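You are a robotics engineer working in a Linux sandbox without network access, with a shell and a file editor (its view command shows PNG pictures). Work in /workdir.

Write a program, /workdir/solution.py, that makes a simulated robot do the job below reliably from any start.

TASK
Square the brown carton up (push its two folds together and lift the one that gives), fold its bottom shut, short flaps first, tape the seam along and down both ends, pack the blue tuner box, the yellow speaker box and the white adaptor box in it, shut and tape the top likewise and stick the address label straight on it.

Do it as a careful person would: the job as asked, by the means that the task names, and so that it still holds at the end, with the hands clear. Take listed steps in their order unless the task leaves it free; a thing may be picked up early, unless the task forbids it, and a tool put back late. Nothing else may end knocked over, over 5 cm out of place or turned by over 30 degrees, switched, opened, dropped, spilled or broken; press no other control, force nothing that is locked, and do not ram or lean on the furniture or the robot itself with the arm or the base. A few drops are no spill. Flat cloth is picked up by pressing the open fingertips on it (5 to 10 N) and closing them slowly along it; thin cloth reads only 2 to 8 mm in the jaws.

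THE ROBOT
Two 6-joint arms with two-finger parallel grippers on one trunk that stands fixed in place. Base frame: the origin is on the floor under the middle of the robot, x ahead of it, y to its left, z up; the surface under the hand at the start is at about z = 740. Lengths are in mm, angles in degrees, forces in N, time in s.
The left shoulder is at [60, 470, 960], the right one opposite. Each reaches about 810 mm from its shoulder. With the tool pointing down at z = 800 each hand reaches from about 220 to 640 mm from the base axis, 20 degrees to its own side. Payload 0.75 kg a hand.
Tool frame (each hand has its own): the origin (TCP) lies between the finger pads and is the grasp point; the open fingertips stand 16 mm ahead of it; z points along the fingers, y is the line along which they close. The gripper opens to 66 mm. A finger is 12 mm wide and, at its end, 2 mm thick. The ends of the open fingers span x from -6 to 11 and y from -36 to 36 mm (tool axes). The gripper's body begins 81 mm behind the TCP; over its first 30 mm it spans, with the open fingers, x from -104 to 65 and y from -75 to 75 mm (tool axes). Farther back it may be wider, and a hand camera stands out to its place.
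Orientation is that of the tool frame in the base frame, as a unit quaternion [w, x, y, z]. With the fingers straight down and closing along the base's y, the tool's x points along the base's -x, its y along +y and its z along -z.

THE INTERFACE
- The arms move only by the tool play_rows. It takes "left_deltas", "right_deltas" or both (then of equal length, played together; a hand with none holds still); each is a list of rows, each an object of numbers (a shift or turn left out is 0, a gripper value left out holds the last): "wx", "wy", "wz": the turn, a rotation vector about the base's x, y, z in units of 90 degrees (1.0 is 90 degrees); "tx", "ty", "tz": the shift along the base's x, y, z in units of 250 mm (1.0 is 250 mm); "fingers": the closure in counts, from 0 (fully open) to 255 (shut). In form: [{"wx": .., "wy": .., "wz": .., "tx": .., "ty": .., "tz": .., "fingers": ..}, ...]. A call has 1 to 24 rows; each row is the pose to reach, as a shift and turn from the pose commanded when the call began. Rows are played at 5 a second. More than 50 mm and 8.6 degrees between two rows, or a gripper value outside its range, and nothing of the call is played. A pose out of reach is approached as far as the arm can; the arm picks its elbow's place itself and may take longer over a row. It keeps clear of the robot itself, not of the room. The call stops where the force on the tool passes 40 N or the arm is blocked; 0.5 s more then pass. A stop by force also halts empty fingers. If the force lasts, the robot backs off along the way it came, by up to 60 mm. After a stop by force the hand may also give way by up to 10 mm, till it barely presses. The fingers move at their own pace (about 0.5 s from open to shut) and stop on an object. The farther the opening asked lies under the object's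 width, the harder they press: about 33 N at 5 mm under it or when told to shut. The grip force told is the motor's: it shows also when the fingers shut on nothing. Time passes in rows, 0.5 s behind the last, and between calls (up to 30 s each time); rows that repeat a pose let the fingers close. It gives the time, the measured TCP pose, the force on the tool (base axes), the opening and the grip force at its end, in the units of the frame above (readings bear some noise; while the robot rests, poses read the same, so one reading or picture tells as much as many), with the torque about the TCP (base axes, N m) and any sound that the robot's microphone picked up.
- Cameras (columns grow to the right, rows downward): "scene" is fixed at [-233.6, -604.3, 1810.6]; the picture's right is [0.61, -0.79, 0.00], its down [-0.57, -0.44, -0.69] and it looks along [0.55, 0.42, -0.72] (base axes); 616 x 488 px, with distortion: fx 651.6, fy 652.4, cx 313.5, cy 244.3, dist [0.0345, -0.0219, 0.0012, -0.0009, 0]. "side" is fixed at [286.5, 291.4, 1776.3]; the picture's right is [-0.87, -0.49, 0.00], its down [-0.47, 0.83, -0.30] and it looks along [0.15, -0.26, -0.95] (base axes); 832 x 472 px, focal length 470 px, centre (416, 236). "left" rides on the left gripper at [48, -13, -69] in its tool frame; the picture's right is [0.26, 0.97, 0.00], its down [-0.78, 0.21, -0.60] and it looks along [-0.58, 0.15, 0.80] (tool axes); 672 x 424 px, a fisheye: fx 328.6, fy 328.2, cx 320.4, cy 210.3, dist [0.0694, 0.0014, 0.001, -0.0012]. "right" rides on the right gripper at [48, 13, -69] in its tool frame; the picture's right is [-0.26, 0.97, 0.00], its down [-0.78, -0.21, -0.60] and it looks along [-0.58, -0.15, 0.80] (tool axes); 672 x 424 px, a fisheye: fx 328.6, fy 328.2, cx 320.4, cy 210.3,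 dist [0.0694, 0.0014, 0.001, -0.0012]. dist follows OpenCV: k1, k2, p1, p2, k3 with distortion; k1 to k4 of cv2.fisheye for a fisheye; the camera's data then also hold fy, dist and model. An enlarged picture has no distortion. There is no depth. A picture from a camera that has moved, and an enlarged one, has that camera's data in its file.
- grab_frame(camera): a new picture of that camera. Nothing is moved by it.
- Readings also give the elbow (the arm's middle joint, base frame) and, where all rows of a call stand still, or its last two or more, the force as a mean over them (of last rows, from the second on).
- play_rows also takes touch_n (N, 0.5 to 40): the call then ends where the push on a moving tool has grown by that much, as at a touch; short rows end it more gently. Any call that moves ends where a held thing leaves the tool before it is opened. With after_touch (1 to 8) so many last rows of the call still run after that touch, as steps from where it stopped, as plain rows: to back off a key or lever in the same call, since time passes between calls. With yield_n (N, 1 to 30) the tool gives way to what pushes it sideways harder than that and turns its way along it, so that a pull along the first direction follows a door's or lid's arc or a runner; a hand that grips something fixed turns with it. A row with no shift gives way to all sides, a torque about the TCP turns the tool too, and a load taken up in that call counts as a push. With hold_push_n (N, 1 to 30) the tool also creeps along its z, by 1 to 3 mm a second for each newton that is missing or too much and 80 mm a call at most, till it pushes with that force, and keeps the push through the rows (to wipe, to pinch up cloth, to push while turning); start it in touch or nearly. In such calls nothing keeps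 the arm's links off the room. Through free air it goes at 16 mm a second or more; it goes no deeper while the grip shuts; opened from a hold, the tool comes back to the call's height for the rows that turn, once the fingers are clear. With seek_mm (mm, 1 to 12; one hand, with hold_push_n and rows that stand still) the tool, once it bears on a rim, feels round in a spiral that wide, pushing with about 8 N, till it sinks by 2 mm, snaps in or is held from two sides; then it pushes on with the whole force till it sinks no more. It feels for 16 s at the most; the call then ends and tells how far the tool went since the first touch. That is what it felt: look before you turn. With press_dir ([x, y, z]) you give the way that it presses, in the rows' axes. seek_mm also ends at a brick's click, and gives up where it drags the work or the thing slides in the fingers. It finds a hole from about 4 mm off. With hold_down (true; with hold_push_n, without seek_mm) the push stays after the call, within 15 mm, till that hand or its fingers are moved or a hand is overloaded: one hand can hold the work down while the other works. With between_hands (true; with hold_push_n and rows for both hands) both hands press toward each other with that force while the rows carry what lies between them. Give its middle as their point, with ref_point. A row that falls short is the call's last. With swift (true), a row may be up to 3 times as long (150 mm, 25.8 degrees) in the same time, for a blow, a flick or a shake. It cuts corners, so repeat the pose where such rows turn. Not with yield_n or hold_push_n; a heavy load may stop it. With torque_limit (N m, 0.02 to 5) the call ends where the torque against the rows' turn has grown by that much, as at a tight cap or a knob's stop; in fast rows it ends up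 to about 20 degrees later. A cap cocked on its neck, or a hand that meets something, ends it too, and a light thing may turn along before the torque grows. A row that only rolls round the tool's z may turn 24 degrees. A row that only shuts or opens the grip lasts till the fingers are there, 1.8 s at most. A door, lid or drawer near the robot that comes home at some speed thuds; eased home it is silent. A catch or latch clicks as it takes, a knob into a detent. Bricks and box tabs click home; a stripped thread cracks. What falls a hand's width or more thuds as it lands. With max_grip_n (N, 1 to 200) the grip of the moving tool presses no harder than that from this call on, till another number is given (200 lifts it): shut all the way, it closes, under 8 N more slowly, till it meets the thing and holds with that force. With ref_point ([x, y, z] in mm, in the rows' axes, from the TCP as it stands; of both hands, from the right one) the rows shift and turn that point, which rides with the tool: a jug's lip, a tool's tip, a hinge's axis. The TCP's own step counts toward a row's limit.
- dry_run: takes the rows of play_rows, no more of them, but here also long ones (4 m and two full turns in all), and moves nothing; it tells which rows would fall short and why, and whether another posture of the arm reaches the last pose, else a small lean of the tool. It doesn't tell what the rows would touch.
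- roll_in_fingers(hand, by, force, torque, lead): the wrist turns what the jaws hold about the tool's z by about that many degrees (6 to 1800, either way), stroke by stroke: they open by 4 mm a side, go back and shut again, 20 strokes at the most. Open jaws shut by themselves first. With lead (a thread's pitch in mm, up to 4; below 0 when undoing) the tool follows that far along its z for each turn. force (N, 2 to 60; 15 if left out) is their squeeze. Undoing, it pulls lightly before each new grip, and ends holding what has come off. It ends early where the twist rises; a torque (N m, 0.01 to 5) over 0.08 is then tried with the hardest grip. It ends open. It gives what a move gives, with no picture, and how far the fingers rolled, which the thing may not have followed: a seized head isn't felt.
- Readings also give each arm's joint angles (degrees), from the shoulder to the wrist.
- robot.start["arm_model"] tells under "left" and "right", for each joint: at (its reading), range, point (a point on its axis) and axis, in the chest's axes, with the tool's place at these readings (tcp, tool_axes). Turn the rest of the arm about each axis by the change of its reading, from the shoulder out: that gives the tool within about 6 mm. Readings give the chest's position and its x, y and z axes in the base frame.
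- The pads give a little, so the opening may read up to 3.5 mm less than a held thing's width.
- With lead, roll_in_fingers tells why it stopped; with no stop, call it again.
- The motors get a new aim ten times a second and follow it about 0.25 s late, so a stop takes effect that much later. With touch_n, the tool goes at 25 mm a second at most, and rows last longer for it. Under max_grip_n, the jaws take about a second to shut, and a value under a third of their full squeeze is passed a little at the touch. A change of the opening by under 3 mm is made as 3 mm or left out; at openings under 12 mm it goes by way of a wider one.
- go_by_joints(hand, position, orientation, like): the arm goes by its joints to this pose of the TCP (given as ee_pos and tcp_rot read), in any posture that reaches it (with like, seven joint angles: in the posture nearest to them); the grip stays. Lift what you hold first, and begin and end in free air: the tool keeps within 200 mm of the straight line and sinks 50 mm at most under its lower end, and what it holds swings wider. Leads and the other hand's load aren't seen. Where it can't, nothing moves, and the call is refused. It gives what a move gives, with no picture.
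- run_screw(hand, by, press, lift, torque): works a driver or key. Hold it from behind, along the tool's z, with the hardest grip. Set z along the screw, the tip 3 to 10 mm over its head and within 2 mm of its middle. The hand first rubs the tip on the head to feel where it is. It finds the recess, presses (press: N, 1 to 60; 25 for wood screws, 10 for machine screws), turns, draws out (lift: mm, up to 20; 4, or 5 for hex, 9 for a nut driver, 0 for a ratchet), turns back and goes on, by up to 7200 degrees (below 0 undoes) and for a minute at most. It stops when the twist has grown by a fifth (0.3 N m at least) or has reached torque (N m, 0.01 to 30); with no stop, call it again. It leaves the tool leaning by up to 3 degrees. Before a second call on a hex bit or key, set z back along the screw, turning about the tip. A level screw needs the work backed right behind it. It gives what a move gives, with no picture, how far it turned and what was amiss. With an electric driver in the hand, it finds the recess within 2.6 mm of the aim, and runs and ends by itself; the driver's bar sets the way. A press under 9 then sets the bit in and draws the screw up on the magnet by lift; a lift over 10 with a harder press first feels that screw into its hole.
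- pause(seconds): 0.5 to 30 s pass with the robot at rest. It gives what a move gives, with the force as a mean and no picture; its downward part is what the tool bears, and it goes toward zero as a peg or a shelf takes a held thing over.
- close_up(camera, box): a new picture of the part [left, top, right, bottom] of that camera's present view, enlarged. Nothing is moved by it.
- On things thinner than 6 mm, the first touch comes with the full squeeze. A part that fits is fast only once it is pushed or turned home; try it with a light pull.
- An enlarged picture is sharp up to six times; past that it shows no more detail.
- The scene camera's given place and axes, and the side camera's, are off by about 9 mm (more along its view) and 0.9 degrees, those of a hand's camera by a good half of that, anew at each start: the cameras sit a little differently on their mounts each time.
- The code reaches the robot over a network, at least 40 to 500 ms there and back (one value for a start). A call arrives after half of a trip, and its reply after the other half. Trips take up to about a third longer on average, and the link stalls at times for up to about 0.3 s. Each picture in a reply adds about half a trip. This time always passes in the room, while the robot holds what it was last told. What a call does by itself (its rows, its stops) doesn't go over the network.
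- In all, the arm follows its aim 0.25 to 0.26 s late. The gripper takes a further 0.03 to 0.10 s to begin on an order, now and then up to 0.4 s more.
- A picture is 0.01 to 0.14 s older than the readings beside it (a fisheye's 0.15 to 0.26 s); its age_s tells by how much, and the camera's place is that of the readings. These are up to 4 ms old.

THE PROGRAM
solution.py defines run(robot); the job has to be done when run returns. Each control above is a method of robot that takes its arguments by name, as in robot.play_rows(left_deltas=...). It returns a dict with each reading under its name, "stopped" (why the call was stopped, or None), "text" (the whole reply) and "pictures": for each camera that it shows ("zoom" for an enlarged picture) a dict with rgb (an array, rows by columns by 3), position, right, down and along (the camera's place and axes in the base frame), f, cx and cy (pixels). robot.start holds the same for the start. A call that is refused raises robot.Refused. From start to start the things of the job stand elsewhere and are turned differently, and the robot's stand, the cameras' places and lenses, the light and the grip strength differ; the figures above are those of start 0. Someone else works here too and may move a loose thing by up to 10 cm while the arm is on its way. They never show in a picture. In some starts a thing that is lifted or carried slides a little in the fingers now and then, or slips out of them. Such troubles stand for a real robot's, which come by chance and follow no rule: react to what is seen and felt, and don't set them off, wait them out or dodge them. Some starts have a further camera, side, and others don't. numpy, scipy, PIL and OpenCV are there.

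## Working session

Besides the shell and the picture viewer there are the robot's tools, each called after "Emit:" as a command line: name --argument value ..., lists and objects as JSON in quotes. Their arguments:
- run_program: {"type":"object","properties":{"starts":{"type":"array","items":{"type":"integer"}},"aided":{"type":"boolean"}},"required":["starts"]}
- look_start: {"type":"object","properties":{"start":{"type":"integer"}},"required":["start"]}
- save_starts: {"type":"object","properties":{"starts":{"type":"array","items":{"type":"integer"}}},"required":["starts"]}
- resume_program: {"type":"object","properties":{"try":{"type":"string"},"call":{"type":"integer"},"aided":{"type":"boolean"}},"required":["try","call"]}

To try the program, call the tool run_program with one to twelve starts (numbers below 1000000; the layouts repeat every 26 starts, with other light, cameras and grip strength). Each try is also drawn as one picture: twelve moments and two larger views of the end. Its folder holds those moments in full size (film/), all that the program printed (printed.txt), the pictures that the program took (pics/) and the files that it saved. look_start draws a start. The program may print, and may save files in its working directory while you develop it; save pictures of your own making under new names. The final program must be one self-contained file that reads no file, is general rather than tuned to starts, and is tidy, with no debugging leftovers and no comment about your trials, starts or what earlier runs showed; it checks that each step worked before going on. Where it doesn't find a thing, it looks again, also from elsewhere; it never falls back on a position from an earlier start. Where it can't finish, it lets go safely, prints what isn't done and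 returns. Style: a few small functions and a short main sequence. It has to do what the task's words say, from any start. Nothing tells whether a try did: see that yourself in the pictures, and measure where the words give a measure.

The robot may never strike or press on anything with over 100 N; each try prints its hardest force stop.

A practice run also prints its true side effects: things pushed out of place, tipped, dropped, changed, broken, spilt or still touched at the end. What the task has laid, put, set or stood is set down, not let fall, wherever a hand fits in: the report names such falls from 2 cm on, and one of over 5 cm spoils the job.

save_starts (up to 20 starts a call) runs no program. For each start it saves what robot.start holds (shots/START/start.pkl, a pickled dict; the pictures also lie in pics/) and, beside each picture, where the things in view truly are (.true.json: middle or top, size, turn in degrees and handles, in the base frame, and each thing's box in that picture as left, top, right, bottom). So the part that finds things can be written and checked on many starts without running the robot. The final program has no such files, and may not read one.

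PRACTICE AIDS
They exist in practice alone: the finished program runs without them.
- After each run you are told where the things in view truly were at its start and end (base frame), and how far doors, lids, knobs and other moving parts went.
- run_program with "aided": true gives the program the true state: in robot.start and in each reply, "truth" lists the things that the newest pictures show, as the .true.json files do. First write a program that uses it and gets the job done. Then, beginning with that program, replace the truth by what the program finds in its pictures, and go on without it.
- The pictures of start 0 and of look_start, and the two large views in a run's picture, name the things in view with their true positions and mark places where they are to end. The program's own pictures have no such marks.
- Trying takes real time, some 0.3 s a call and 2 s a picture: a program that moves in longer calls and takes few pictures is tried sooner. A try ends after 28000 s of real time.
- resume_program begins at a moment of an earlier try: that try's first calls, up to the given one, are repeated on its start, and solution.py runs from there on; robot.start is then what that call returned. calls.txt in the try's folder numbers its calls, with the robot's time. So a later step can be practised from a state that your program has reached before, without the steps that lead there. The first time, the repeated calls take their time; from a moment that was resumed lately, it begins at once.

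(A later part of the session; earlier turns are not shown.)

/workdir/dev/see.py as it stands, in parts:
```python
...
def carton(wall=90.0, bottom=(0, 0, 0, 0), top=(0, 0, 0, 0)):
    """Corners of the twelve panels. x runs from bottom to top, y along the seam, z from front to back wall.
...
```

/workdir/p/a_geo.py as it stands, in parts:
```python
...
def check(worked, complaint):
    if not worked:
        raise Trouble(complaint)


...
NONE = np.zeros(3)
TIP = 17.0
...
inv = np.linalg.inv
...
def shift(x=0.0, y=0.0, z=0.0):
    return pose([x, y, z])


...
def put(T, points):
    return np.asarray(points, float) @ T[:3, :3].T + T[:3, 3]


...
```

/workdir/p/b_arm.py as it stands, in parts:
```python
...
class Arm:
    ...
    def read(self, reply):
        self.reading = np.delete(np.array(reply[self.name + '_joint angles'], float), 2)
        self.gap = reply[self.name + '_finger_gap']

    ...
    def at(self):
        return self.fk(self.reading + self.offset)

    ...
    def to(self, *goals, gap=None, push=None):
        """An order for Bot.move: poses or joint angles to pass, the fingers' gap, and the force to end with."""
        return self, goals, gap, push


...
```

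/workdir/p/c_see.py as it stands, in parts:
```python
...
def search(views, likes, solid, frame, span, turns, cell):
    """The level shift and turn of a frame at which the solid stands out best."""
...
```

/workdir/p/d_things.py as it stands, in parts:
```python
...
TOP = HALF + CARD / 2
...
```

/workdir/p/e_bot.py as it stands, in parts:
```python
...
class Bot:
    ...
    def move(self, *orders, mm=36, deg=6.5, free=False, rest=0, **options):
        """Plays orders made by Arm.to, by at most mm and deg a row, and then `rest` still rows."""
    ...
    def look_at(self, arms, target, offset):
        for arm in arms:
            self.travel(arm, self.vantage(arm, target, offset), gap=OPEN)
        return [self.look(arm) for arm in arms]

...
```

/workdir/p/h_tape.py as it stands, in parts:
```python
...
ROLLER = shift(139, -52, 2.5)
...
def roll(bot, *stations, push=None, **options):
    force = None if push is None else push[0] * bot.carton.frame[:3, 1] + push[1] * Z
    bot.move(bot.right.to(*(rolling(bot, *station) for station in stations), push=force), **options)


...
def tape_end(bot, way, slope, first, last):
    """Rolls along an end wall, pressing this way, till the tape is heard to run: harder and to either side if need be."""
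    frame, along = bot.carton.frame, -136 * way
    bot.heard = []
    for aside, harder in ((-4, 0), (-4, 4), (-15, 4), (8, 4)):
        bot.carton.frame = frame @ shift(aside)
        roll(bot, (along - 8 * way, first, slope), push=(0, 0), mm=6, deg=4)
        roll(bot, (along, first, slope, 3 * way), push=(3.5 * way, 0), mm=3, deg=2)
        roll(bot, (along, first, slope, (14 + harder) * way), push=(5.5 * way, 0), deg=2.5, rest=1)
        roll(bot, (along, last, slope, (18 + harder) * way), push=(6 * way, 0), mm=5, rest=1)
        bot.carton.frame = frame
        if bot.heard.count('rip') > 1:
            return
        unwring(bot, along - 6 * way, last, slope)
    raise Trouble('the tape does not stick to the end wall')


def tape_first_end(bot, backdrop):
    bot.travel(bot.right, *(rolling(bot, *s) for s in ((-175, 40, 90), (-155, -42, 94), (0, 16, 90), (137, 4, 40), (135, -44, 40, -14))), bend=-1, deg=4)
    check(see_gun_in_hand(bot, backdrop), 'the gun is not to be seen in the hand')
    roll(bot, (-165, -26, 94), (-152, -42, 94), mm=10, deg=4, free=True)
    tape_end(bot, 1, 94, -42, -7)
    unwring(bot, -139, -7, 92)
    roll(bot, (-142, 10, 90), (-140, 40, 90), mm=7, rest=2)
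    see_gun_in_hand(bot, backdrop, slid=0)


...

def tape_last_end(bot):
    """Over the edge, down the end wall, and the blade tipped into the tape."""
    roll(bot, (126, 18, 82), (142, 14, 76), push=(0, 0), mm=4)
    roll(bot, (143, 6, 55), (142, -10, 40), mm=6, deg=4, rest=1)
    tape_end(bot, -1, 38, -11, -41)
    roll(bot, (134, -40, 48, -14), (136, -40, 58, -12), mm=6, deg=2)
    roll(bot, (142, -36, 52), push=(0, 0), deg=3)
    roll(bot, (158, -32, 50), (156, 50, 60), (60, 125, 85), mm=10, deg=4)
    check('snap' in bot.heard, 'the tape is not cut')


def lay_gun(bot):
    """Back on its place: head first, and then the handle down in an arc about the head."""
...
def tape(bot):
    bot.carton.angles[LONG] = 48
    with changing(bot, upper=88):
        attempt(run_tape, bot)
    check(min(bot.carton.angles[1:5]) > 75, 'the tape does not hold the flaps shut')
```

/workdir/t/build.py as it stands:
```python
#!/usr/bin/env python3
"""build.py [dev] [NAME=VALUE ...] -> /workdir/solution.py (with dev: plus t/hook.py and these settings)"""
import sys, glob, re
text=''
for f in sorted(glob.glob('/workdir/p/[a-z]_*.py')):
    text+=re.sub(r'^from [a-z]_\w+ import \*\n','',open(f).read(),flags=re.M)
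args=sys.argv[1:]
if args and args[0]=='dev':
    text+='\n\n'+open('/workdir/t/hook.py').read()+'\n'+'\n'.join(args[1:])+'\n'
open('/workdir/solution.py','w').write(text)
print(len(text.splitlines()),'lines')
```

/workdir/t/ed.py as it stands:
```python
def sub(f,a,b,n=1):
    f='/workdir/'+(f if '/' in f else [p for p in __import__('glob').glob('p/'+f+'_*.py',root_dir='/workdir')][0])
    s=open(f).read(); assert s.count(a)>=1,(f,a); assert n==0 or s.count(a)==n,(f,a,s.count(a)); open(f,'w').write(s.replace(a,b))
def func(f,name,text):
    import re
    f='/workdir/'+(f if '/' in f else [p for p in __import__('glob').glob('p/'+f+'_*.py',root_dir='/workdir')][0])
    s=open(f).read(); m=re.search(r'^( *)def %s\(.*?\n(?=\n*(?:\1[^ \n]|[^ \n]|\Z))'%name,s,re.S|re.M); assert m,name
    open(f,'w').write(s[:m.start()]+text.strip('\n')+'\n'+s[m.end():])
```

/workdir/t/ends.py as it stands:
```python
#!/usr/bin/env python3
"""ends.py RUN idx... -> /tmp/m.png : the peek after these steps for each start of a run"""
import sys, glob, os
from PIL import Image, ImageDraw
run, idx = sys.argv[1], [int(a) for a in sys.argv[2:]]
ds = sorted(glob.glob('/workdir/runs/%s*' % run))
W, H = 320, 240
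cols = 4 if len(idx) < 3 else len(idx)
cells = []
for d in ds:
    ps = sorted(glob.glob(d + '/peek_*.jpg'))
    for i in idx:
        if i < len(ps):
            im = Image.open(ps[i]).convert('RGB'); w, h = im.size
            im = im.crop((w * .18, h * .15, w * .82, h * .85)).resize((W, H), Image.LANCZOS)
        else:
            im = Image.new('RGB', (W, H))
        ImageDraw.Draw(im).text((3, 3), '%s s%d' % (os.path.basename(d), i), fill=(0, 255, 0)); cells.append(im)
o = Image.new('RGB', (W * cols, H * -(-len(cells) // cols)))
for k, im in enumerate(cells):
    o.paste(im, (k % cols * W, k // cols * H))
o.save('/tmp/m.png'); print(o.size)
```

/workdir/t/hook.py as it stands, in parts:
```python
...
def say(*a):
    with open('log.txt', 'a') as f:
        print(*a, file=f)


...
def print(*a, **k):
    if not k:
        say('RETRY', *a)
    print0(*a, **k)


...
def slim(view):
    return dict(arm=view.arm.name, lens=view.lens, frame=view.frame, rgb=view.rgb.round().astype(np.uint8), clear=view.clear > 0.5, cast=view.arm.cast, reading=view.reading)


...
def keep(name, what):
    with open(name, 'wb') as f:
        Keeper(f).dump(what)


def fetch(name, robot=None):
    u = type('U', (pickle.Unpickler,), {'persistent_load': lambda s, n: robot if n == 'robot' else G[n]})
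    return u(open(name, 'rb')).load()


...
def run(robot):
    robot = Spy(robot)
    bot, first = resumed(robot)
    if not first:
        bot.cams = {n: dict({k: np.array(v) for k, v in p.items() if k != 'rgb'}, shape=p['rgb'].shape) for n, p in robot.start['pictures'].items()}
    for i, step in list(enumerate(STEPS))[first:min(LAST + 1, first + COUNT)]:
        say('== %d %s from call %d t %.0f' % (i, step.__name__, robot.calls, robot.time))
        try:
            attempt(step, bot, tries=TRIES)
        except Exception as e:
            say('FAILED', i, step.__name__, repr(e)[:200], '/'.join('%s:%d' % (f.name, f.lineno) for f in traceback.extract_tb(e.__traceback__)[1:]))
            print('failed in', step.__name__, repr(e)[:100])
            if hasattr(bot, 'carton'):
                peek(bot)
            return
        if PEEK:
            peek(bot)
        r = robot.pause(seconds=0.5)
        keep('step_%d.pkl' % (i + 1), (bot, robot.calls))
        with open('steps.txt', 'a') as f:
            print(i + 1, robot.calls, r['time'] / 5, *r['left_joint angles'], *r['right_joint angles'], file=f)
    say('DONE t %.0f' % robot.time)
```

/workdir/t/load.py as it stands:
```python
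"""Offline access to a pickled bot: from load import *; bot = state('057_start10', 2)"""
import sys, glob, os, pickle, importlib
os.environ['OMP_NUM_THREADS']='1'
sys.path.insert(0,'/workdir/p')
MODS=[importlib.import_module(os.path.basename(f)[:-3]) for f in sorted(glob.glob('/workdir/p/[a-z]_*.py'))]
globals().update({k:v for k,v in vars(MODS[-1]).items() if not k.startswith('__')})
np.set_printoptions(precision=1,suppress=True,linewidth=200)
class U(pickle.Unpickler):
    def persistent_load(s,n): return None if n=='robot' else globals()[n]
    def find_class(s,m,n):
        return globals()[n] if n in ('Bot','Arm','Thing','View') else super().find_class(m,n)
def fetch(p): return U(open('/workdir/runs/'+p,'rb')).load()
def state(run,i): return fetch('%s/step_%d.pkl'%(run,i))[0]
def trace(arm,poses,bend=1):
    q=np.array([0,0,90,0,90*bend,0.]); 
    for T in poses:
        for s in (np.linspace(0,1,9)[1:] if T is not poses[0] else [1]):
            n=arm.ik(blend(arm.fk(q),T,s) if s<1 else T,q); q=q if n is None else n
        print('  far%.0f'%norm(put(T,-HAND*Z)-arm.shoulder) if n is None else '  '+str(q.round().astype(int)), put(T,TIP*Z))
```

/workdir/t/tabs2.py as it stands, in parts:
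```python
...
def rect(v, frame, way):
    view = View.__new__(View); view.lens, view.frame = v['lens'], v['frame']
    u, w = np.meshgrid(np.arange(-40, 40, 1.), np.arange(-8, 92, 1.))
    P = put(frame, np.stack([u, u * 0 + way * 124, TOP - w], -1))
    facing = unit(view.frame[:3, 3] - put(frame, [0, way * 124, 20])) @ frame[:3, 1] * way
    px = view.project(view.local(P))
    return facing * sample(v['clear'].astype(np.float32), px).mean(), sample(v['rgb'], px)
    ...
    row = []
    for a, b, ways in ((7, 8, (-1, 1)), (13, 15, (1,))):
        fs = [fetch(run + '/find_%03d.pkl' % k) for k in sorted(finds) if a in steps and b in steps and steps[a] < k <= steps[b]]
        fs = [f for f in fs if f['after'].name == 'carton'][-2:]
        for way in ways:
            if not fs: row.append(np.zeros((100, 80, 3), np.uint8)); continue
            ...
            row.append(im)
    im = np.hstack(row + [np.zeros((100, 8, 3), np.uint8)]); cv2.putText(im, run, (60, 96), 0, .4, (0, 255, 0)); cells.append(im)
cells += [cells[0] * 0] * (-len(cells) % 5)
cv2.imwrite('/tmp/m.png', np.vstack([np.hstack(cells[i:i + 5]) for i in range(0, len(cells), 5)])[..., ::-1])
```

View /tmp/m.png

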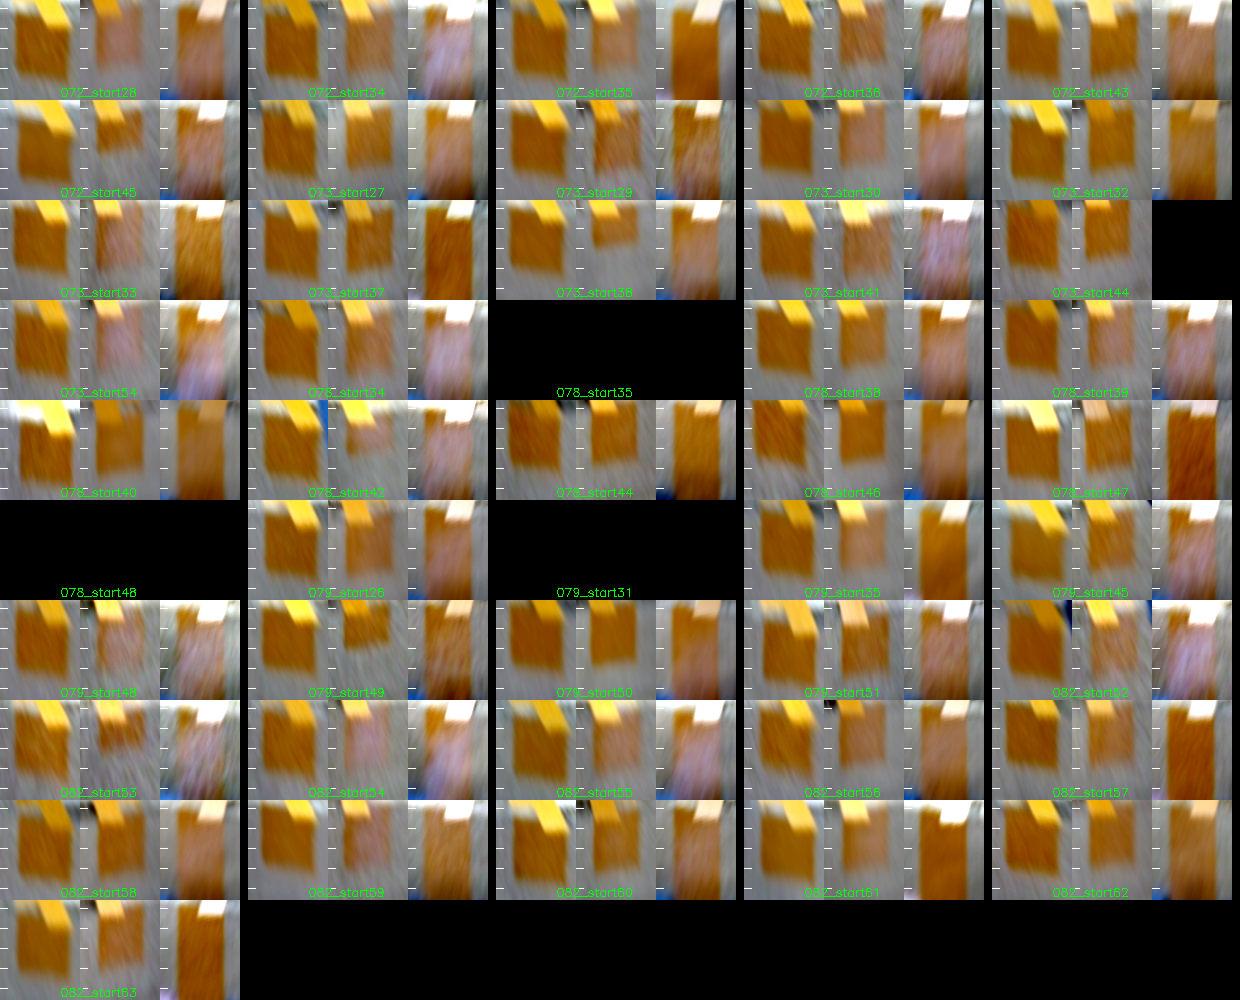

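```bash
cd /workdir && cat > /tmp/cmp.py <<'E'
import glob,re,os
short={'072_start45','073_start38','078_start42','079_start49','082_start53'}
for d in sorted(d for a in '072 073 078 079 082'.split() for d in glob.glob('/workdir/runs/%s*'%a)):
    t=open(d+'/log.txt').read()
    m=re.search(r'^== 6.*?^== 7',t,re.S|re.M)
    if not m: continue
    L=m.group(0).splitlines()
    i=[k for k,l in enumerate(L) if 'tape_last_end/roll' in l]
    if not i: continue
    ends=[l for l in L[i[0]:] if 'tape_end/roll' in l]
    g=[l for l in L if l.startswith('GUN')][-1]
    f=[l for l in L if 'FIND' in l and 'carton at' in l]
    s=lambda l:' '.join(re.search(r'tip\[\S+ \S+ (\S+)\] e(\[.*?\])\[.*?gap([\d.]+)',l).groups())+(' R%d'%l.count('rip'))
    tr=lambda l:re.search(r'true-est (\[.*?\])',l).group(1)
    mv=re.search(r'moved (\[.*?\]\[.*?\])',f[-1]).group(1)
    n=os.path.basename(d)
    print('*' if n in short else ' ',n[:3]+n[9:],len(ends),'|',s(ends[1]),'|',s(ends[3]),'|',re.search(r'droop (\S+)',g).group(1),re.sub(r'\s+',' ',re.search(r'tcp in gun (\[.*?\])',g).group(1)),tr(f[0]),mv)
E
python3 /tmp/cmp.py
```

```text
  07228 4 | 1073 [4 0 1] 22.6 R0 | 1043 [6 -1 1] 27.3 R1 | -10.8 [-60.8 -19.7 -3.7] [2 -5 -1] [-1 0 0][0 0 0]
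  07234 4 | 1067 [-1 0 0] 22.1 R1 | 1036 [3 -1 0] 25.4 R2 | -11.0 [-51.6 -16.4 -0.7] [1 0 -1] [8 -4 0][0 0 3]
  07235 4 | 1070 [0 0 2] 22.4 R1 | 1037 [3 -1 0] 25.5 R1 | -6.2 [-55.2 -16.5 -6.9] [-2 -2 0] [10 -8 0][0 0 2]
  07236 4 | 1067 [0 1 1] 22.3 R1 | 1035 [3 1 -1] 25.9 R2 | -8.8 [-54. -21.8 -5.6] [4 -3 0] [6 -4 0][0 0 1]
  07243 4 | 1069 [3 -2 2] 22.7 R0 | 1039 [5 -1 2] 27.5 R1 | -8.9 [-54. -19.3 1. ] [5 1 -1] [1 1 0][0 0 0]
* 07245 4 | 1069 [0 0 1] 22.1 R1 | 1038 [4 -1 1] 24.9 R1 | -6.6 [-53.3 -14.2 -3.1] [-1 0 0] [9 -8 0][0 0 2]
  07327 4 | 1068 [-2 1 1] 22.2 R1 | 1036 [2 0 0] 25.6 R1 | -10.5 [-51.9 -22.3 -11.4] [2 -8 0] [9 -5 0][0 0 1]
  07329 4 | 1068 [2 0 0] 22.5 R0 | 1039 [4 0 2] 27.4 R1 | -3.1 [-54.3 -6.1 0.2] [-7 6 -1] [1 0 0][0 0 0]
  07330 4 | 1070 [1 0 3] 22.2 R1 | 1040 [0 0 3] 25.4 R1 | -5.0 [-53.6 -21. -8.7] [4 -3 -1] [5 -4 0][0 0 1]
  07332 4 | 1069 [1 0 1] 22.1 R0 | 1039 [3 0 1] 25.9 R2 | -6.7 [-55. -17.4 0.7] [5 2 0] [5 -3 0][0 0 1]
  07333 4 | 1066 [4 -1 -1] 23.4 R0 | 1037 [6 -2 1] 28.3 R1 | -5.1 [-55.8 -21.7 0.2] [4 0 0] [0 0 0][0 0 0]
  07337 4 | 1070 [3 0 2] 22.5 R0 | 1041 [3 -1 3] 26.0 R1 | -5.7 [-56.9 -10.9 -2.9] [-4 3 0] [4 -5 0][0 0 1]
* 07338 4 | 1067 [-1 1 1] 22.3 R1 | 1038 [4 -1 2] 25.4 R1 | -9.1 [-52.8 -19.5 -12.7] [-2 -6 0] [10 -8 0][0 0 2]
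  07341 4 | 1070 [0 0 1] 21.9 R0 | 1039 [3 -1 1] 26.4 R1 | -5.9 [-55.1 -19.2 -5.5] [4 -2 -1] [3 0 0][0 0 0]
  07344 4 | 1069 [1 0 2] 22.0 R0 | 1037 [3 -1 0] 26.0 R2 | -6.2 [-55.1 -15.8 -7.5] [-2 -1 -1] [5 -1 0][0 0 1]
  07354 4 | 1069 [4 -2 1] 23.0 R0 | 1040 [6 -3 1] 28.3 R1 | -4.7 [-57.1 -22.2 -9. ] [2 -5 0] [-2 0 0][0 0 -1]
  07834 4 | 1065 [-1 0 -1] 22.1 R1 | 1036 [2 -1 0] 25.2 R1 | -8.1 [-51.7 -15.8 -1.6] [1 0 -1] [7 -5 0][0 0 2]
  07838 4 | 1067 [1 1 1] 22.3 R1 | 1038 [2 0 2] 25.7 R1 | -8.2 [-53.2 -20.2 -12.2] [-3 -6 -1] [8 -5 0][0 0 2]
  07839 4 | 1066 [1 0 1] 22.4 R0 | 1036 [4 0 1] 26.2 R1 | -9.8 [-51.7 -19.8 -2.8] [2 -2 1] [6 -5 0][0 0 1]
  07840 4 | 1068 [2 0 1] 22.0 R0 | 1037 [3 0 0] 26.0 R1 | -3.0 [-52.3 -13.7 0.2] [3 3 -1] [1 -1 0][0 0 1]
* 07842 4 | 1064 [-2 0 -1] 22.4 R1 | 1037 [2 0 2] 24.6 R1 | -3.5 [-51.6 -17.1 -7.8] [-2 -1 0] [10 -9 0][0 0 2]
  07844 4 | 1071 [2 0 4] 22.2 R0 | 1039 [3 0 2] 26.2 R1 | -6.3 [-55. -16.6 -7.4] [-2 -2 -1] [3 -2 0][0 0 0]
  07846 4 | 1070 [-1 2 4] 22.3 R0 | 1037 [1 1 1] 25.8 R1 | -10.4 [-51.5 -20.2 -10.1] [0 -4 0] [10 -8 0][0 0 2]
  07847 4 | 1069 [5 -1 2] 22.7 R1 | 1039 [5 -3 2] 27.5 R1 | -9.0 [-54.3 -12.7 8.8] [2 6 0] [-1 1 0][0 0 -1]
  07926 4 | 1065 [0 -1 0] 22.3 R0 | 1037 [1 0 1] 26.3 R2 | 0.3 [-52.5 -14.5 -3.1] [1 1 -1] [2 -2 0][0 0 0]
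  07931 24 | 1068 [4 0 1] 22.7 R0 | 1044 [8 -2 7] 23.0 R0 | -5.8 [-51.8 -18. -21.8] [-5 -11 0] [12 -7 0][0 0 2]
  07935 4 | 1068 [-1 1 2] 21.9 R1 | 1035 [0 0 -1] 25.5 R1 | -7.9 [-51.1 -16.9 -7.2] [-2 -2 0] [5 -5 0][0 0 1]
  07945 4 | 1067 [0 1 1] 22.1 R1 | 1037 [3 0 1] 24.9 R1 | -3.9 [-51.6 -14.6 -4.4] [0 0 0] [10 -7 0][0 0 2]
  07948 4 | 1070 [0 -1 3] 22.1 R1 | 1038 [3 0 1] 25.6 R1 | -10.4 [-53.4 -16.8 -3.5] [1 -1 -1] [8 -6 0][0 0 2]
* 07949 4 | 1070 [-2 2 3] 21.8 R1 | 1038 [1 0 1] 25.0 R1 | -9.5 [-53.9 -17.2 -6.4] [1 0 0] [9 -7 0][0 0 2]
  07950 4 | 1068 [-1 0 1] 22.2 R1 | 1038 [2 0 1] 25.5 R1 | -8.8 [-53.1 -15.6 -7.7] [-2 -3 0] [7 -5 0][0 0 1]
  07951 4 | 1069 [2 0 0] 22.4 R0 | 1039 [5 -1 0] 27.6 R1 | -5.9 [-56.7 -12.5 -3.3] [0 -1 -1] [-2 2 0][0 0 0]
  08252 4 | 1068 [2 0 0] 22.1 R0 | 1040 [2 -1 2] 26.5 R1 | -5.3 [-54.6 -15.1 -3.6] [1 2 -1] [2 -1 0][0 0 0]
* 08253 4 | 1068 [1 1 3] 22.1 R1 | 1036 [5 -1 0] 24.8 R1 | -3.0 [-52.2 -21.8 -10.9] [4 -5 0] [13 -9 0][0 0 3]
  08254 4 | 1069 [5 -2 2] 23.1 R0 | 1038 [7 -3 1] 28.4 R1 | -6.2 [-55.7 -21.6 -8.2] [3 -6 1] [-1 0 0][0 0 -1]
  08255 4 | 1068 [2 0 0] 22.0 R1 | 1040 [3 0 1] 26.8 R1 | -5.7 [-55.4 -4.5 1.4] [-8 8 -1] [0 1 0][0 0 0]
  08256 4 | 1070 [1 -1 2] 22.6 R0 | 1037 [2 -1 -1] 26.4 R1 | -6.6 [-54. -18.9 -7.6] [3 -3 0] [3 -4 0][0 0 1]
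  08257 4 | 1065 [5 0 0] 23.6 R0 | 1037 [7 -2 2] 28.5 R1 | -4.2 [-50.9 -19.5 -20.2] [-4 -12 0] [-2 0 0][0 0 -1]
  08258 4 | 1069 [0 1 1] 22.0 R0 | 1039 [2 1 2] 25.7 R2 | -5.1 [-54.6 -17.6 1.1] [4 2 0] [3 -3 0][0 0 1]
  08259 4 | 1068 [4 -1 2] 23.1 R0 | 1037 [6 -1 1] 28.4 R1 | -3.0 [-53.5 -20. 0.9] [3 1 -1] [-1 1 0][0 0 0]
  08260 4 | 1071 [1 0 3] 22.2 R0 | 1038 [4 -1 0] 26.8 R1 | -6.4 [-55.8 -15.7 -1.5] [0 -1 -1] [1 1 0][0 0 0]
  08261 4 | 1069 [3 0 3] 22.5 R0 | 1038 [7 -2 2] 26.9 R1 | -7.0 [-52.9 -15.6 -6.4] [-2 -2 1] [1 -2 0][0 0 0]
  08262 4 | 1069 [4 0 3] 23.1 R0 | 1037 [8 -1 1] 28.5 R1 | -5.9 [-53.9 -21.9 -6.3] [5 -2 -1] [-1 0 0][0 0 -1]
  08263 4 | 1065 [0 1 0] 21.9 R1 | 1036 [2 0 1] 24.9 R1 | -4.2 [-50.3 -11.4 -1.8] [-3 1 0] [7 -7 0][0 0 2]
```

```bash
cd /workdir && cat > /tmp/rips.py <<'E'
import glob,re,os,sys,collections
C=collections.Counter()
for d in sorted(d for a in sys.argv[1:] for d in glob.glob('/workdir/runs/%s*'%a)):
    t=open(d+'/log.txt').read()
    for step in (6,13):
        m=re.search(r'^== %d .*?(^== |\Z)'%step,t,re.S|re.M)
        if not m: continue
        s='';last=None
        for l in m.group(0).splitlines():
            k=re.match(r'  #\d+ t\d+ (tape_end|tape_top|tape_last_end|unwring|tape_first_end)/roll r',l)
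            if k:
                w=k.group(1)
                if w!=last: s+=' '+{'tape_end':'E','tape_top':'T','tape_last_end':'L','unwring':'U','tape_first_end':'F'}[w]
                last=w; s+=str(l.count('rip'))+('s' if 'snap' in l else '')
        C[(step,re.sub(r' T\d+','',s))]+=1
        C[('top',re.search(r' T\d+',s).group(0) if ' T' in s else '')]+=1
for k,v in sorted(C.items(),key=str): print(v,k)
E
python3 /tmp/rips.py 072 073 078 079 082 | cut -c1-150
```

```text
3 ('top', ' T011120')
24 ('top', ' T011121')
2 ('top', ' T011130')
56 ('top', ' T011131')
1 ('top', ' T011221')
1 ('top', '')
5 (13, ' F0 E0011 U0 F0 L000 E0011 L0s000')
3 (13, ' F0 E0011 U0 F0 L000 E0011 L2s000')
3 (13, ' F0 E0011 U0 F0 L000 E0012s L0s000')
1 (13, ' F0 E0011 U0 F0 L000 E0112s L0s000')
1 (13, ' F0 E0012 U0 F0 L000 E0011 L2s000')
1 (13, ' F0 E0012 U0 F0 L000 E0101 L0s000')
1 (13, ' F0 E0012 U0 F0 L000 E0102s L0s000')
1 (13, ' F0 E0101 U0 F0 L00 E0101 L0s000')
8 (13, ' F0 E0101 U0 F0 L000 E0011 L0s000')
1 (13, ' F0 E0101 U0 F0 L000 E0012s L1s000')
5 (13, ' F0 E0101 U0 F0 L000 E0101 L0s000')
1 (13, ' F0 E0101 U0 F0 L000 E0101 L1s000')
2 (13, ' F0 E0102 U0 F0 L000 E0011 L0s000')
4 (13, ' F0 E0102 U0 F0 L000 E0101 L0s000')
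1 (13, ' F0 E0111 U0 F0 L00 E0011 L0s000')
1 (13, ' F0 E0111 U0 F0 L000 E0011 L0s000')
1 (13, ' F0 E0111 U0 F0 L000 E0101 L0s000')
1 (13, ' F0 E0112 U0 F0 L000 E0011 L0s000')
1 (13, ' F0 E0112 U0 F0 L000 E0101 L0s000')
1 (6, ' F0 E0011 U0 F0 L000 E0000 U0 E0000 U0 E0000 U0 E0000 U0 F0 E0011 U0 F0 L000 E0011 L1s000')
12 (6, ' F0 E0011 U0 F0 L000 E0011 L0s000')
1 (6, ' F0 E0011 U0 F0 L000 E0011 L1s000')
1 (6, ' F0 E0011 U0 F0 L000 E0101 L0s000')
1 (6, ' F0 E0011 U0 F0 L000 E0101 L1s000')
1 (6, ' F0 E0011 U0 F0 L000 E0102 L0s000')
1 (6, ' F0 E0101 U0 F0 L00 E0011 L0s000')
5 (6, ' F0 E0101 U0 F0 L000 E0011 L0s000')
1 (6, ' F0 E0101 U0 F0 L000 E0011 L1s000')
4 (6, ' F0 E0101 U0 F0 L000 E0012 L0s000')
5 (6, ' F0 E0101 U0 F0 L000 E0101 L0s000')
8 (6, ' F0 E0101 U0 F0 L000 E0101 L1s000')
1 (6, ' F0 E0101 U0 F0 L000 E0102 L0s000')
1 (6, ' F0 E0111 U0 F0 L000 E0101 L0s000')
1 (6, ' F0 E0111 U0 F0 L000 E0101 L1s000')
1 (6, '')
```

```bash
cd /workdir && for r in 072_start45 073_start38 078_start42 079_start49 082_start53; do echo $r; python3 /tmp/rips.py $r | grep -v top; done; for r in runs/07[2389]_* runs/082_*; do python3 /tmp/rips.py $(basename $r) | grep "13,.*\(L[12]s\|2s\)" | sed "s|^|$(basename $r) |"; done; sed -n '/^== 13/,/^== 14/p' runs/082_start53/log.txt | grep -E "tape_end|tape_last" | tail -12| cut -c1-190
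```

```text
072_start45
1 (13, ' F0 E0102 U0 F0 L000 E0011 L0s000')
1 (6, ' F0 E0101 U0 F0 L000 E0101 L0s000')
073_start38
1 (13, ' F0 E0101 U0 F0 L00 E0101 L0s000')
1 (6, ' F0 E0101 U0 F0 L000 E0101 L0s000')
078_start42
1 (13, ' F0 E0101 U0 F0 L000 E0101 L1s000')
1 (6, ' F0 E0101 U0 F0 L000 E0101 L0s000')
079_start49
1 (13, ' F0 E0112 U0 F0 L000 E0101 L0s000')
1 (6, ' F0 E0111 U0 F0 L000 E0101 L0s000')
082_start53
1 (13, ' F0 E0111 U0 F0 L000 E0101 L0s000')
1 (6, ' F0 E0101 U0 F0 L000 E0101 L0s000')
073_start29 1 (13, ' F0 E0011 U0 F0 L000 E0011 L2s000')
073_start33 1 (13, ' F0 E0011 U0 F0 L000 E0112s L0s000')
073_start54 1 (13, ' F0 E0011 U0 F0 L000 E0012s L0s000')
078_start40 1 (13, ' F0 E0101 U0 F0 L000 E0012s L1s000')
078_start42 1 (13, ' F0 E0101 U0 F0 L000 E0101 L1s000')
078_start47 1 (13, ' F0 E0012 U0 F0 L000 E0011 L2s000')
079_start51 1 (13, ' F0 E0011 U0 F0 L000 E0011 L2s000')
082_start57 1 (13, ' F0 E0012 U0 F0 L000 E0102s L0s000')
082_start59 1 (13, ' F0 E0011 U0 F0 L000 E0012s L0s000')
082_start61 1 (13, ' F0 E0011 U0 F0 L000 E0011 L2s000')
082_start62 1 (13, ' F0 E0011 U0 F0 L000 E0012s L0s000')
  #519 t1344 tape_end/roll r tip[562 -112 1025] e[0 2 -1][-2 -2 0] gap25.8/33 q[25 28 102 -40 -54 49] P[-5 3 0] rip 
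  #534 t1381 tape_last_end/roll r tip[282 76 1055] e[1 0 -1][0 0 0] gap21.8/33 q[74 17 112 23 -45 -31]  
  #535 t1384 tape_last_end/roll r tip[222 117 1031] e[0 1 0][0 1 0] gap21.8/33 q[83 24 106 33 -49 -59]  
  #536 t1388 tape_last_end/roll r tip[186 140 986] e[-1 1 -1][0 1 0] gap21.8/33 q[88 31 103 36 -52 -74]  
  #537 t1389 tape_end/roll r tip[178 140 982] e[-1 0 0][0 1 0] gap21.8/33 q[89 32 103 37 -53 -77]  
  #538 t1391 tape_end/roll r tip[184 136 983] e[-1 0 1][1 1 0] gap21.8/33 q[88 31 104 35 -53 -78] P[3 -2 0] rip 
  #539 t1393 tape_end/roll r tip[186 135 985] e[1 0 3][1 2 0] gap24.8/33 q[88 31 104 35 -53 -88] P[5 -3 0]  
  #540 t1396 tape_end/roll r tip[184 136 953] e[-1 1 1][1 3 1] gap25.8/33 q[88 35 104 33 -56 -88] P[5 -3 0] rip 
  #541 t1399 tape_last_end/roll r tip[237 107 992] e[1 0 3][0 0 0] gap25.8/33 q[80 28 109 27 -54 -62] P[5 -3 0] snap 
  #542 t1401 tape_last_end/roll r tip[215 120 983] e[0 0 -2][0 0 0] gap25.8/33 q[84 30 107 31 -54 -59]  
  #543 t1405 tape_last_end/roll r tip[248 100 1095] e[1 1 0][0 0 0] gap24.8/33 q[79 15 106 33 -40 -54]  
  #544 t1410 tape_last_end/roll r tip[377 15 1167] e[1 1 0][0 0 0] gap23.1/33 q[57 4 106 -1 -24 -4]  
```

```bash
cd /workdir && cat > t/x.py <<'E'
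def tape_end(bot, way, slope, first, last):
    frame, along, left = bot.carton.frame, -136 * way, bot.left
    bot.heard = []
    if way < 0:
        bot.move(left.to(left.q, push=4 * frame[:3, 1] - 14 * Z), rest=1)
    bot.carton.frame = frame @ shift(-4)
    roll(bot, (along - 8 * way, first, slope), push=(0, 0), mm=6, deg=4)
    roll(bot, (along, first, slope, 3 * way), push=(3.5 * way, 0), mm=3, deg=2)
    roll(bot, (along, first, slope, 14 * way), push=(5.5 * way, 0), deg=2.5, rest=1)
    if way < 0:
        last = -56
    n = int(abs(last - first) / 4)
    for i in range(1, n + 1):
        d = first + (last - first) * i / n
        roll(bot, (along, d, slope, (14 + 4 * min(1, i / 8)) * way), push=(6 * way, 0), mm=2, rest=1)
        say('   depth %.0f est roller %s left e %s' % (d, put(inv(frame) @ bot.right.at() @ bot.right.grasp @ ROLLER, NONE) - TOP * Z, put(inv(frame), put(left.at(), TIP * Z))))
    bot.carton.frame = frame
E
python3 t/build.py dev TRIES=1 COUNT=1 "exec(open('/workdir/t/x.py').read())"; cut -d' ' -f1,2 runs/082_start53/steps.txt | tr '\n' ';'
```

```text
1997 lines
1 22;2 52;3 69;4 104;5 129;6 157;7 264;8 278;9 301;10 327;11 405;12 429;13 465;14 565;15 598;
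```

Emit:
resume_program --try "082_start53" --call 157 --aided true

```text
start 53: the program ran to its end; ended at 705 s after 113 calls; force stops 0; side effects: none; picture: runs/083_start53/film.png
truly, at the start (base frame, mm): blue tuner box middle [572.0, 380.0, 768.0], turned -86.0 degrees; brown carton inside top [422.0, 125.0, 829.0], turned -90.0 degrees; yellow speaker box middle [477.0, 380.0, 766.0], turned -90.0 degrees; white adaptor box middle [377.0, 380.0, 772.0], turned -93.0 degrees; address label middle [537.0, -265.0, 823.0], turned -90.0 degrees; brown carton back bottom flap middle [373.0, -45.0, 752.0], turned to 0.1 degrees (shut 90.0, open 0.0); order board middle [467.0, 380.0, 744.0], turned -90.0 degrees; brown carton back wall middle [467.0, -45.0, 752.0], turned to 178.0 degrees (shut 90.0, open 0.0); brown carton front bottom flap middle [373.0, 125.0, 742.0], turned to -0.0 degrees (shut 90.0, open 0.0); brown carton left bottom flap middle [377.0, 160.0, 749.0], turned to 0.1 degrees (shut 90.0, open 0.0); brown carton left wall middle [467.0, 160.0, 749.0], turned to 2.0 degrees (shut 90.0, open 0.0); brown carton back top flap middle [561.0, -45.0, 752.0], turned to 0.1 degrees (shut 90.0, open 0.0); brown carton left top flap middle [557.0, 160.0, 749.0], turned to 0.1 degrees (shut 90.0, open 0.0); brown carton front top flap middle [561.0, 125.0, 742.0], turned to -0.0 degrees (shut 90.0, open 0.0); label feeder middle [563.0, -265.0, 785.0], turned -90.0 degrees; packing board middle [467.0, -320.0, 744.0], turned -90.0 degrees
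truly, at the end (base frame, mm): brown carton middle [360.0, -111.0, 876.0], turned -34.0 degrees; blue tuner box middle [572.0, 380.0, 768.0], turned -86.0 degrees; brown carton inside top [408.0, -39.0, 921.0], turned -34.0 degrees; yellow speaker box middle [477.0, 380.0, 766.0], turned -90.0 degrees; white adaptor box middle [377.0, 380.0, 772.0], turned -93.0 degrees; address label middle [537.0, -265.0, 823.0], turned -90.0 degrees; brown carton front bottom flap middle [384.0, -75.0, 927.0], turned to 90.3 degrees (shut 90.0, open 0.0); brown carton left bottom flap middle [345.0, 2.0, 920.0], turned to 94.7 degrees (shut 90.0, open 0.0); brown carton back bottom flap middle [438.0, -6.0, 927.0], turned to 90.4 degrees (shut 90.0, open 0.0); brown carton left wall middle [310.0, 28.0, 876.0], turned to 87.8 degrees (shut 90.0, open 0.0); brown carton right bottom flap middle [477.0, -84.0, 918.0], turned to 97.1 degrees (shut 90.0, open 0.0); brown carton back wall middle [462.0, 30.0, 876.0], turned to 92.2 degrees (shut 90.0, open 0.0); brown carton right wall middle [512.0, -109.0, 876.0], turned to 87.8 degrees (shut 90.0, open 0.0); brown carton left top flap middle [309.0, 28.0, 787.0], turned to -1.1 degrees (shut 90.0, open 0.0); brown carton front top flap middle [360.0, -111.0, 783.0], turned to 0.0 degrees (shut 90.0, open 0.0)
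truly, parts that move: brown carton back bottom flap turns from 90 (shut) to 0 (open) degrees: 0.1 at the start, -10.2 to 90.4 on the way, 90.4 at the end; brown carton back wall turns from 90 (shut) to 0 (open) degrees: 178 at the start, 45 to 178 on the way, 92.2 at the end; brown carton front bottom flap turns from 90 (shut) to 0 (open) degrees: -0 at the start, -2.6 to 90.4 on the way, 90.3 at the end; brown carton left bottom flap turns from 90 (shut) to 0 (open) degrees: 0.1 at the start, 0.1 to 165.5 on the way, 94.7 at the end; brown carton left wall turns from 90 (shut) to 0 (open) degrees: 2 at the start, 2 to 135 on the way, 87.8 at the end; brown carton back top flap turns from 90 (shut) to 0 (open) degrees: 0.1 at the start, -0.7 to 2.6 on the way, 1 at the end; brown carton left top flap turns from 90 (shut) to 0 (open) degrees: 0.1 at the start, -1.2 to 0.1 on the way, -1.1 at the end; brown carton front top flap turns from 90 (shut) to 0 (open) degrees: -0 at the start, -0.3 to 1.7 on the way, 0 at the end
```

```bash
cd /workdir; grep -E "depth|tape_end|tape_last|FIND.*carton|FELT" runs/083_start53/log.txt | sed -e 's/ q\[[^]]*\]//' -e 's/ rot \[[^]]*\] res [0-9]*//' | cut -c1-150 | python3 -c "
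import sys
L=sys.stdin.read().splitlines();o=[]
for l in L:
    if l.startswith('   depth'): o[-1]=o[-1].split('e[')[-1].replace('P[','P[')+' | '+' '.join(l.split())
    else: o.append(l)
print('\n'.join(o))"; ls runs/083_start53/peek*
```

```text
FIND #163 see_shut/see_carton carton at [399 -30 877] yaw 54.7 moved [-1 2 0][0 0 0] [88 88 88 88 88 0] found 0.96 0.65 cpu 0.9 | true-est [4 -5 0] wa | depth -38 est roller [ -7.8 -95.9 -24.9] left e [-3.1 69. 56.1] | depth -33 est roller [ -5.2 -95. -18.3] left e [-3.7 69.6 55.9] | depth -29 est roller [ -5.7 -93.2 -14.2] left e [-3.7 69.6 55.9] | depth -24 est roller [ -5.3 -92.9 -9.5] left e [-3.7 69.6 55.9] | depth -20 est roller [ -5.9 -89.7 -5.4] left e [-3.7 69.6 56.8] | depth -16 est roller [ -5.7 -88.9 -0.1] left e [-3.7 69.6 56.8] | depth -11 est roller [ -5.7 -88.9 5.7] left e [-3.7 69.6 56.8] | depth -7 est roller [ -5.8 -87. 10.4] left e [-3.7 69.6 56.8]
FELT [-3.8 -0.   0.6]
FELT [-0.7  0.   0.1]
  #229 t597 tape_last_end/roll r tip[286 80 1143] e[-1 1 1][0 0 0] gap21.8/32  
  #230 t601 tape_last_end/roll r tip[228 121 1115] e[-1 1 -1][0 1 0] gap21.8/33  
  #231 t604 tape_last_end/roll r tip[193 146 1071] e[-1 0 -2][0 1 0] gap21.8/32  
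  #232 t606 run_tape/tape_last_end l tip[420 32 934] e[0 -2 4][-1 0 1] gap0.0/25 P[-3 2 -14]  
  #233 t607 tape_last_end/roll r tip[183 147 1067] e[-2 1 0][0 1 1] gap21.8/32  
  #234 t609 tape_last_end/roll r tip[191 142 1069] e[-1 1 3][1 2 0] gap22.1/33 P[3 -2 0] rip 
  #235 t611 tape_last_end/roll r tip[192 142 1070] e[0 0 3][1 2 0] gap25.2/32 P[4 -3 0]  
0 0 -1][1 2 1] gap25.2/33 P[5 -3 0]   | depth -15 est roller [ -2.6 108.3 15. ] left e [61.3 20. 57.2]
0 0 0][1 2 1] gap25.2/34 P[5 -3 0] rip  | depth -19 est roller [ -2.7 107.4 13.3] left e [61.3 20. 57.2]
0 0 0][1 2 0] gap25.5/32 P[5 -3 0]   | depth -23 est roller [ -3. 106.3 9.7] left e [61.5 20.1 57. ]
0 0 1][1 2 1] gap25.5/33 P[5 -3 0]   | depth -27 est roller [ -3.3 105.6 8.1] left e [61.3 20.5 57. ]
0 -1 1][1 2 1] gap25.5/33 P[5 -3 0]   | depth -31 est roller [ -3.3 103.7 5.5] left e [61.3 20.5 57. ]
4 -1 -2][0 1 0] gap25.5/33 P[5 -3 0]   | depth -36 est roller [-4.4 97.7 2.7] left e [61.3 20.5 57. ]
3 -1 -2][0 1 0] gap25.5/33 P[5 -3 0]   | depth -40 est roller [-3.4 98.6 -0.6] left e [61.3 20.5 57. ]
2 -1 0][0 1 0] gap25.5/33 P[5 -3 0]   | depth -44 est roller [-2.7 98.4 -1.4] left e [61.3 20.5 57. ]
2 -1 0][1 1 0] gap25.5/33 P[5 -3 0] rip  | depth -48 est roller [-3. 98.1 -5.1] left e [61.3 20.5 57. ]
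2 -1 0][0 1 0] gap25.5/33 P[5 -3 0]   | depth -52 est roller [-2.9 98. -8.8] left e [61.3 20.5 57. ]
2 -1 0][0 1 0] gap25.5/33 P[5 -3 0]   | depth -56 est roller [ -3.2 97.8 -13.1] left e [61.3 20.5 57. ]
  #247 t634 tape_last_end/roll r tip[249 109 1075] e[7 -2 1][-1 -1 -1] gap25.5/33 P[5 -3 0] snap 
  #248 t636 tape_last_end/roll r tip[221 125 1069] e[-1 -1 -1][0 0 0] gap25.2/33  
  #249 t640 tape_last_end/roll r tip[253 104 1180] e[0 1 0][0 0 0] gap24.1/33  
  #250 t645 tape_last_end/roll r tip[379 15 1252] e[0 1 -1][0 0 0] gap22.4/33  
FIND #268 see/see_carton carton at [408 -37 877] yaw 56.2 moved [8 -7 0][0 0 1] [87 87 88 90 88 0] found 0.83 0.65 cpu 1.5 | true-est [3 -4 -1] wall [
runs/083_start53/peek_269.jpg
```

```bash
cd /workdir && grep -E "depth|tape_first_end|roller in" runs/083_start53/log.txt | sed -e 's/ q\[[^]]*\]//' -e 's/ left e.*//' | cut -c1-130 | tail -n +8 | head -32; grep -h "tape_end.*snap\|tape_last.*rip.*snap\|tape_last.*snap.*rip" runs/07[2389]_*/log.txt runs/082_*/log.txt | awk '{print $3,$NF}' | sort | uniq -c
```

```text
  #202 t538 tape_first_end/roll r tip[578 -127 1076] e[1 -1 -2][0 0 0] gap21.8/32  
  #203 t539 tape_first_end/roll r tip[567 -123 1081] e[0 1 3][0 0 0] gap21.8/32  
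  #204 t541 tape_first_end/roll r tip[563 -121 1080] e[2 -1 2][0 -1 -1] gap21.8/32 P[-3 2 0] rip 
  #205 t543 tape_first_end/roll r tip[561 -121 1079] e[-1 -1 1][-1 -2 -1] gap24.5/33 P[-4 3 0] rip 
  #206 t545 tape_first_end/roll r tip[560 -120 1080] e[-2 0 -2][-2 -1 -1] gap24.5/33 P[-5 3 0]  
   depth -38 est roller [ -7.8 -95.9 -24.9]
  #207 t546 tape_first_end/roll r tip[562 -118 1086] e[0 2 0][-1 -1 0] gap24.8/33 P[-5 3 0] rip 
   depth -33 est roller [ -5.2 -95.  -18.3]
  #208 t548 tape_first_end/roll r tip[560 -118 1090] e[-1 2 -1][-1 -2 0] gap24.8/33 P[-5 3 0]  
   depth -29 est roller [ -5.7 -93.2 -14.2]
  #209 t550 tape_first_end/roll r tip[561 -119 1094] e[-1 2 -1][-1 -2 0] gap25.2/33 P[-5 3 0]  
   depth -24 est roller [ -5.3 -92.9  -9.5]
  #210 t552 tape_first_end/roll r tip[560 -118 1097] e[-2 2 -2][-1 -2 0] gap25.2/33 P[-5 3 0]  
   depth -20 est roller [ -5.9 -89.7  -5.4]
  #211 t554 tape_first_end/roll r tip[560 -117 1102] e[-1 3 -2][-2 -2 0] gap25.5/33 P[-5 3 0]  
   depth -16 est roller [ -5.7 -88.9  -0.1]
  #212 t556 tape_first_end/roll r tip[560 -118 1108] e[-1 2 -1][-2 -2 -1] gap25.5/33 P[-5 3 0] rip 
   depth -11 est roller [ -5.7 -88.9   5.7]
  #213 t557 tape_first_end/roll r tip[560 -118 1112] e[-1 2 -2][-2 -2 0] gap25.5/33 P[-5 3 0]  
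   depth -7 est roller [ -5.8 -87.   10.4]
  #215 t562 tape_first_end/roll r tip[556 -111 1170] e[0 1 1][0 0 0] gap21.8/33  
GUN #218 run_tape/tape_first_end tcp in gun [-53.1 -21.3 -10.7] droop -9.3 twist -1.5 roller [188.1  25.9 -44.2] (est [193.2  35. 
    roller in carton [  -4.2 -149.    44.8] True 0.48 est droop -9.7 tcp [-58.3 -17.   -5. ]
   depth -15 est roller [ -2.6 108.3  15. ]
   depth -19 est roller [ -2.7 107.4  13.3]
   depth -23 est roller [ -3.  106.3   9.7]
   depth -27 est roller [ -3.3 105.6   8.1]
   depth -31 est roller [ -3.3 103.7   5.5]
   depth -36 est roller [-4.4 97.7  2.7]
   depth -40 est roller [-3.4 98.6 -0.6]
   depth -44 est roller [-2.7 98.4 -1.4]
   depth -48 est roller [-3.  98.1 -5.1]
      6 tape_end/roll rip,snap,rip
     14 tape_last_end/roll rip,snap
      1 tape_last_end/roll snap,rip,snap
      4 tape_last_end/roll snap,rip,snap,rip,snap
```

```bash
cd /workdir && python3 - <<'E'
import sys
sys.path.insert(0,'/workdir/t')
from ed import *
func('h','tape_last_end','''
def tape_last_end(bot):
    """Over the edge, down the end wall while the left hand pushes against that, and the blade tipped into the tape."""
    roll(bot, (126, 18, 82), (142, 14, 76), push=(0, 0), mm=4)
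    roll(bot, (143, 6, 55), (142, -10, 40), mm=6, deg=4, rest=1)
    bot.move(bot.left.to(bot.left.q, push=4 * bot.carton.frame[:3, 1] - 14 * Z), rest=1)
    tape_end(bot, -1, 36, -11, -51)
    roll(bot, (134, -48, 48, -14), (136, -46, 58, -12), mm=6, deg=2)
    roll(bot, (142, -42, 52), push=(0, 0), deg=3)
    roll(bot, (158, -36, 50), (156, 50, 60), (60, 125, 85), mm=10, deg=4)
    check('snap' in bot.heard, 'the tape is not cut')
''')
sub('h',"(0, 16, 90), (137, 4, 40), (135, -44, 40, -14))","(0, 16, 90), (137, 4, 40), (135, -52, 36, -18))")
sub('h',"push=(6 * way, 0), mm=5, rest=1)","push=(6 * way, 0), mm=3.5, rest=1)")
E
python3 t/build.py dev TRIES=4; timeout 500 python3 t/fake.py -q 10 19 8 9 2 17 15 0 12
```

```text
1996 lines
10 lane 117.0 calls 434 t 1306 cpu 9
19 lane 105.0 calls 433 t 1304 cpu 9
 8 lane 61.0 calls 429 t 1291 cpu 9
 9 lane 58.0 calls 429 t 1287 cpu 9
 2 lane 45.0 calls 428 t 1281 cpu 10
17 lane -118.0 calls 431 t 1296 cpu 10
15 lane -108.0 calls 433 t 1304 cpu 10
 0 lane -98.0 calls 434 t 1311 cpu 10
12 lane 2.0 calls 418 t 1251 cpu 9
```

```bash
cd /workdir && python3 - <<'E'
import sys
sys.path.insert(0,'/workdir/t')
from ed import *
sub('t/hook.py',"""    say('DONE t %.0f' % robot.time)""","""    say('DONE t %.0f' % robot.time)
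    if i == 14:
        with contextlib.suppress(Trouble):
            F = bot.carton.frame
            views = bot.look_at([bot.right], put(F, [0, -124, 0]), (70, 170, 230)) + bot.look_at([bot.left], put(F, [0, 124, 0]), (-170, 130, 250))
            keep('ends.pkl', dict(after=bot.carton, views=[slim(v) for v in views]))""")
sub('t/tabs2.py',"(13, 15, (1,))","(13, 15, (-1, 1))")
sub('t/tabs2.py',"        for way in ways:","        if a == 13 and os.path.exists(d + '/ends.pkl'): fs = [fetch(run + '/ends.pkl')]\n        for way in ways:")
sub('t/tabs2.py',"% 5)","% 4)")
sub('t/tabs2.py',"cells[i:i + 5]) for i in range(0, len(cells), 5)","cells[i:i + 4]) for i in range(0, len(cells), 4)")
sub('t/tabs2.py',"np.arange(-8, 92, 1.)","np.arange(-8, 112, 1.)")
sub('t/tabs2.py',"(100, 8","(120, 8",2)
sub('t/tabs2.py',"(60, 96)","(20, 116)")
E
python3 t/build.py dev TRIES=4
```

```text
2001 lines
```

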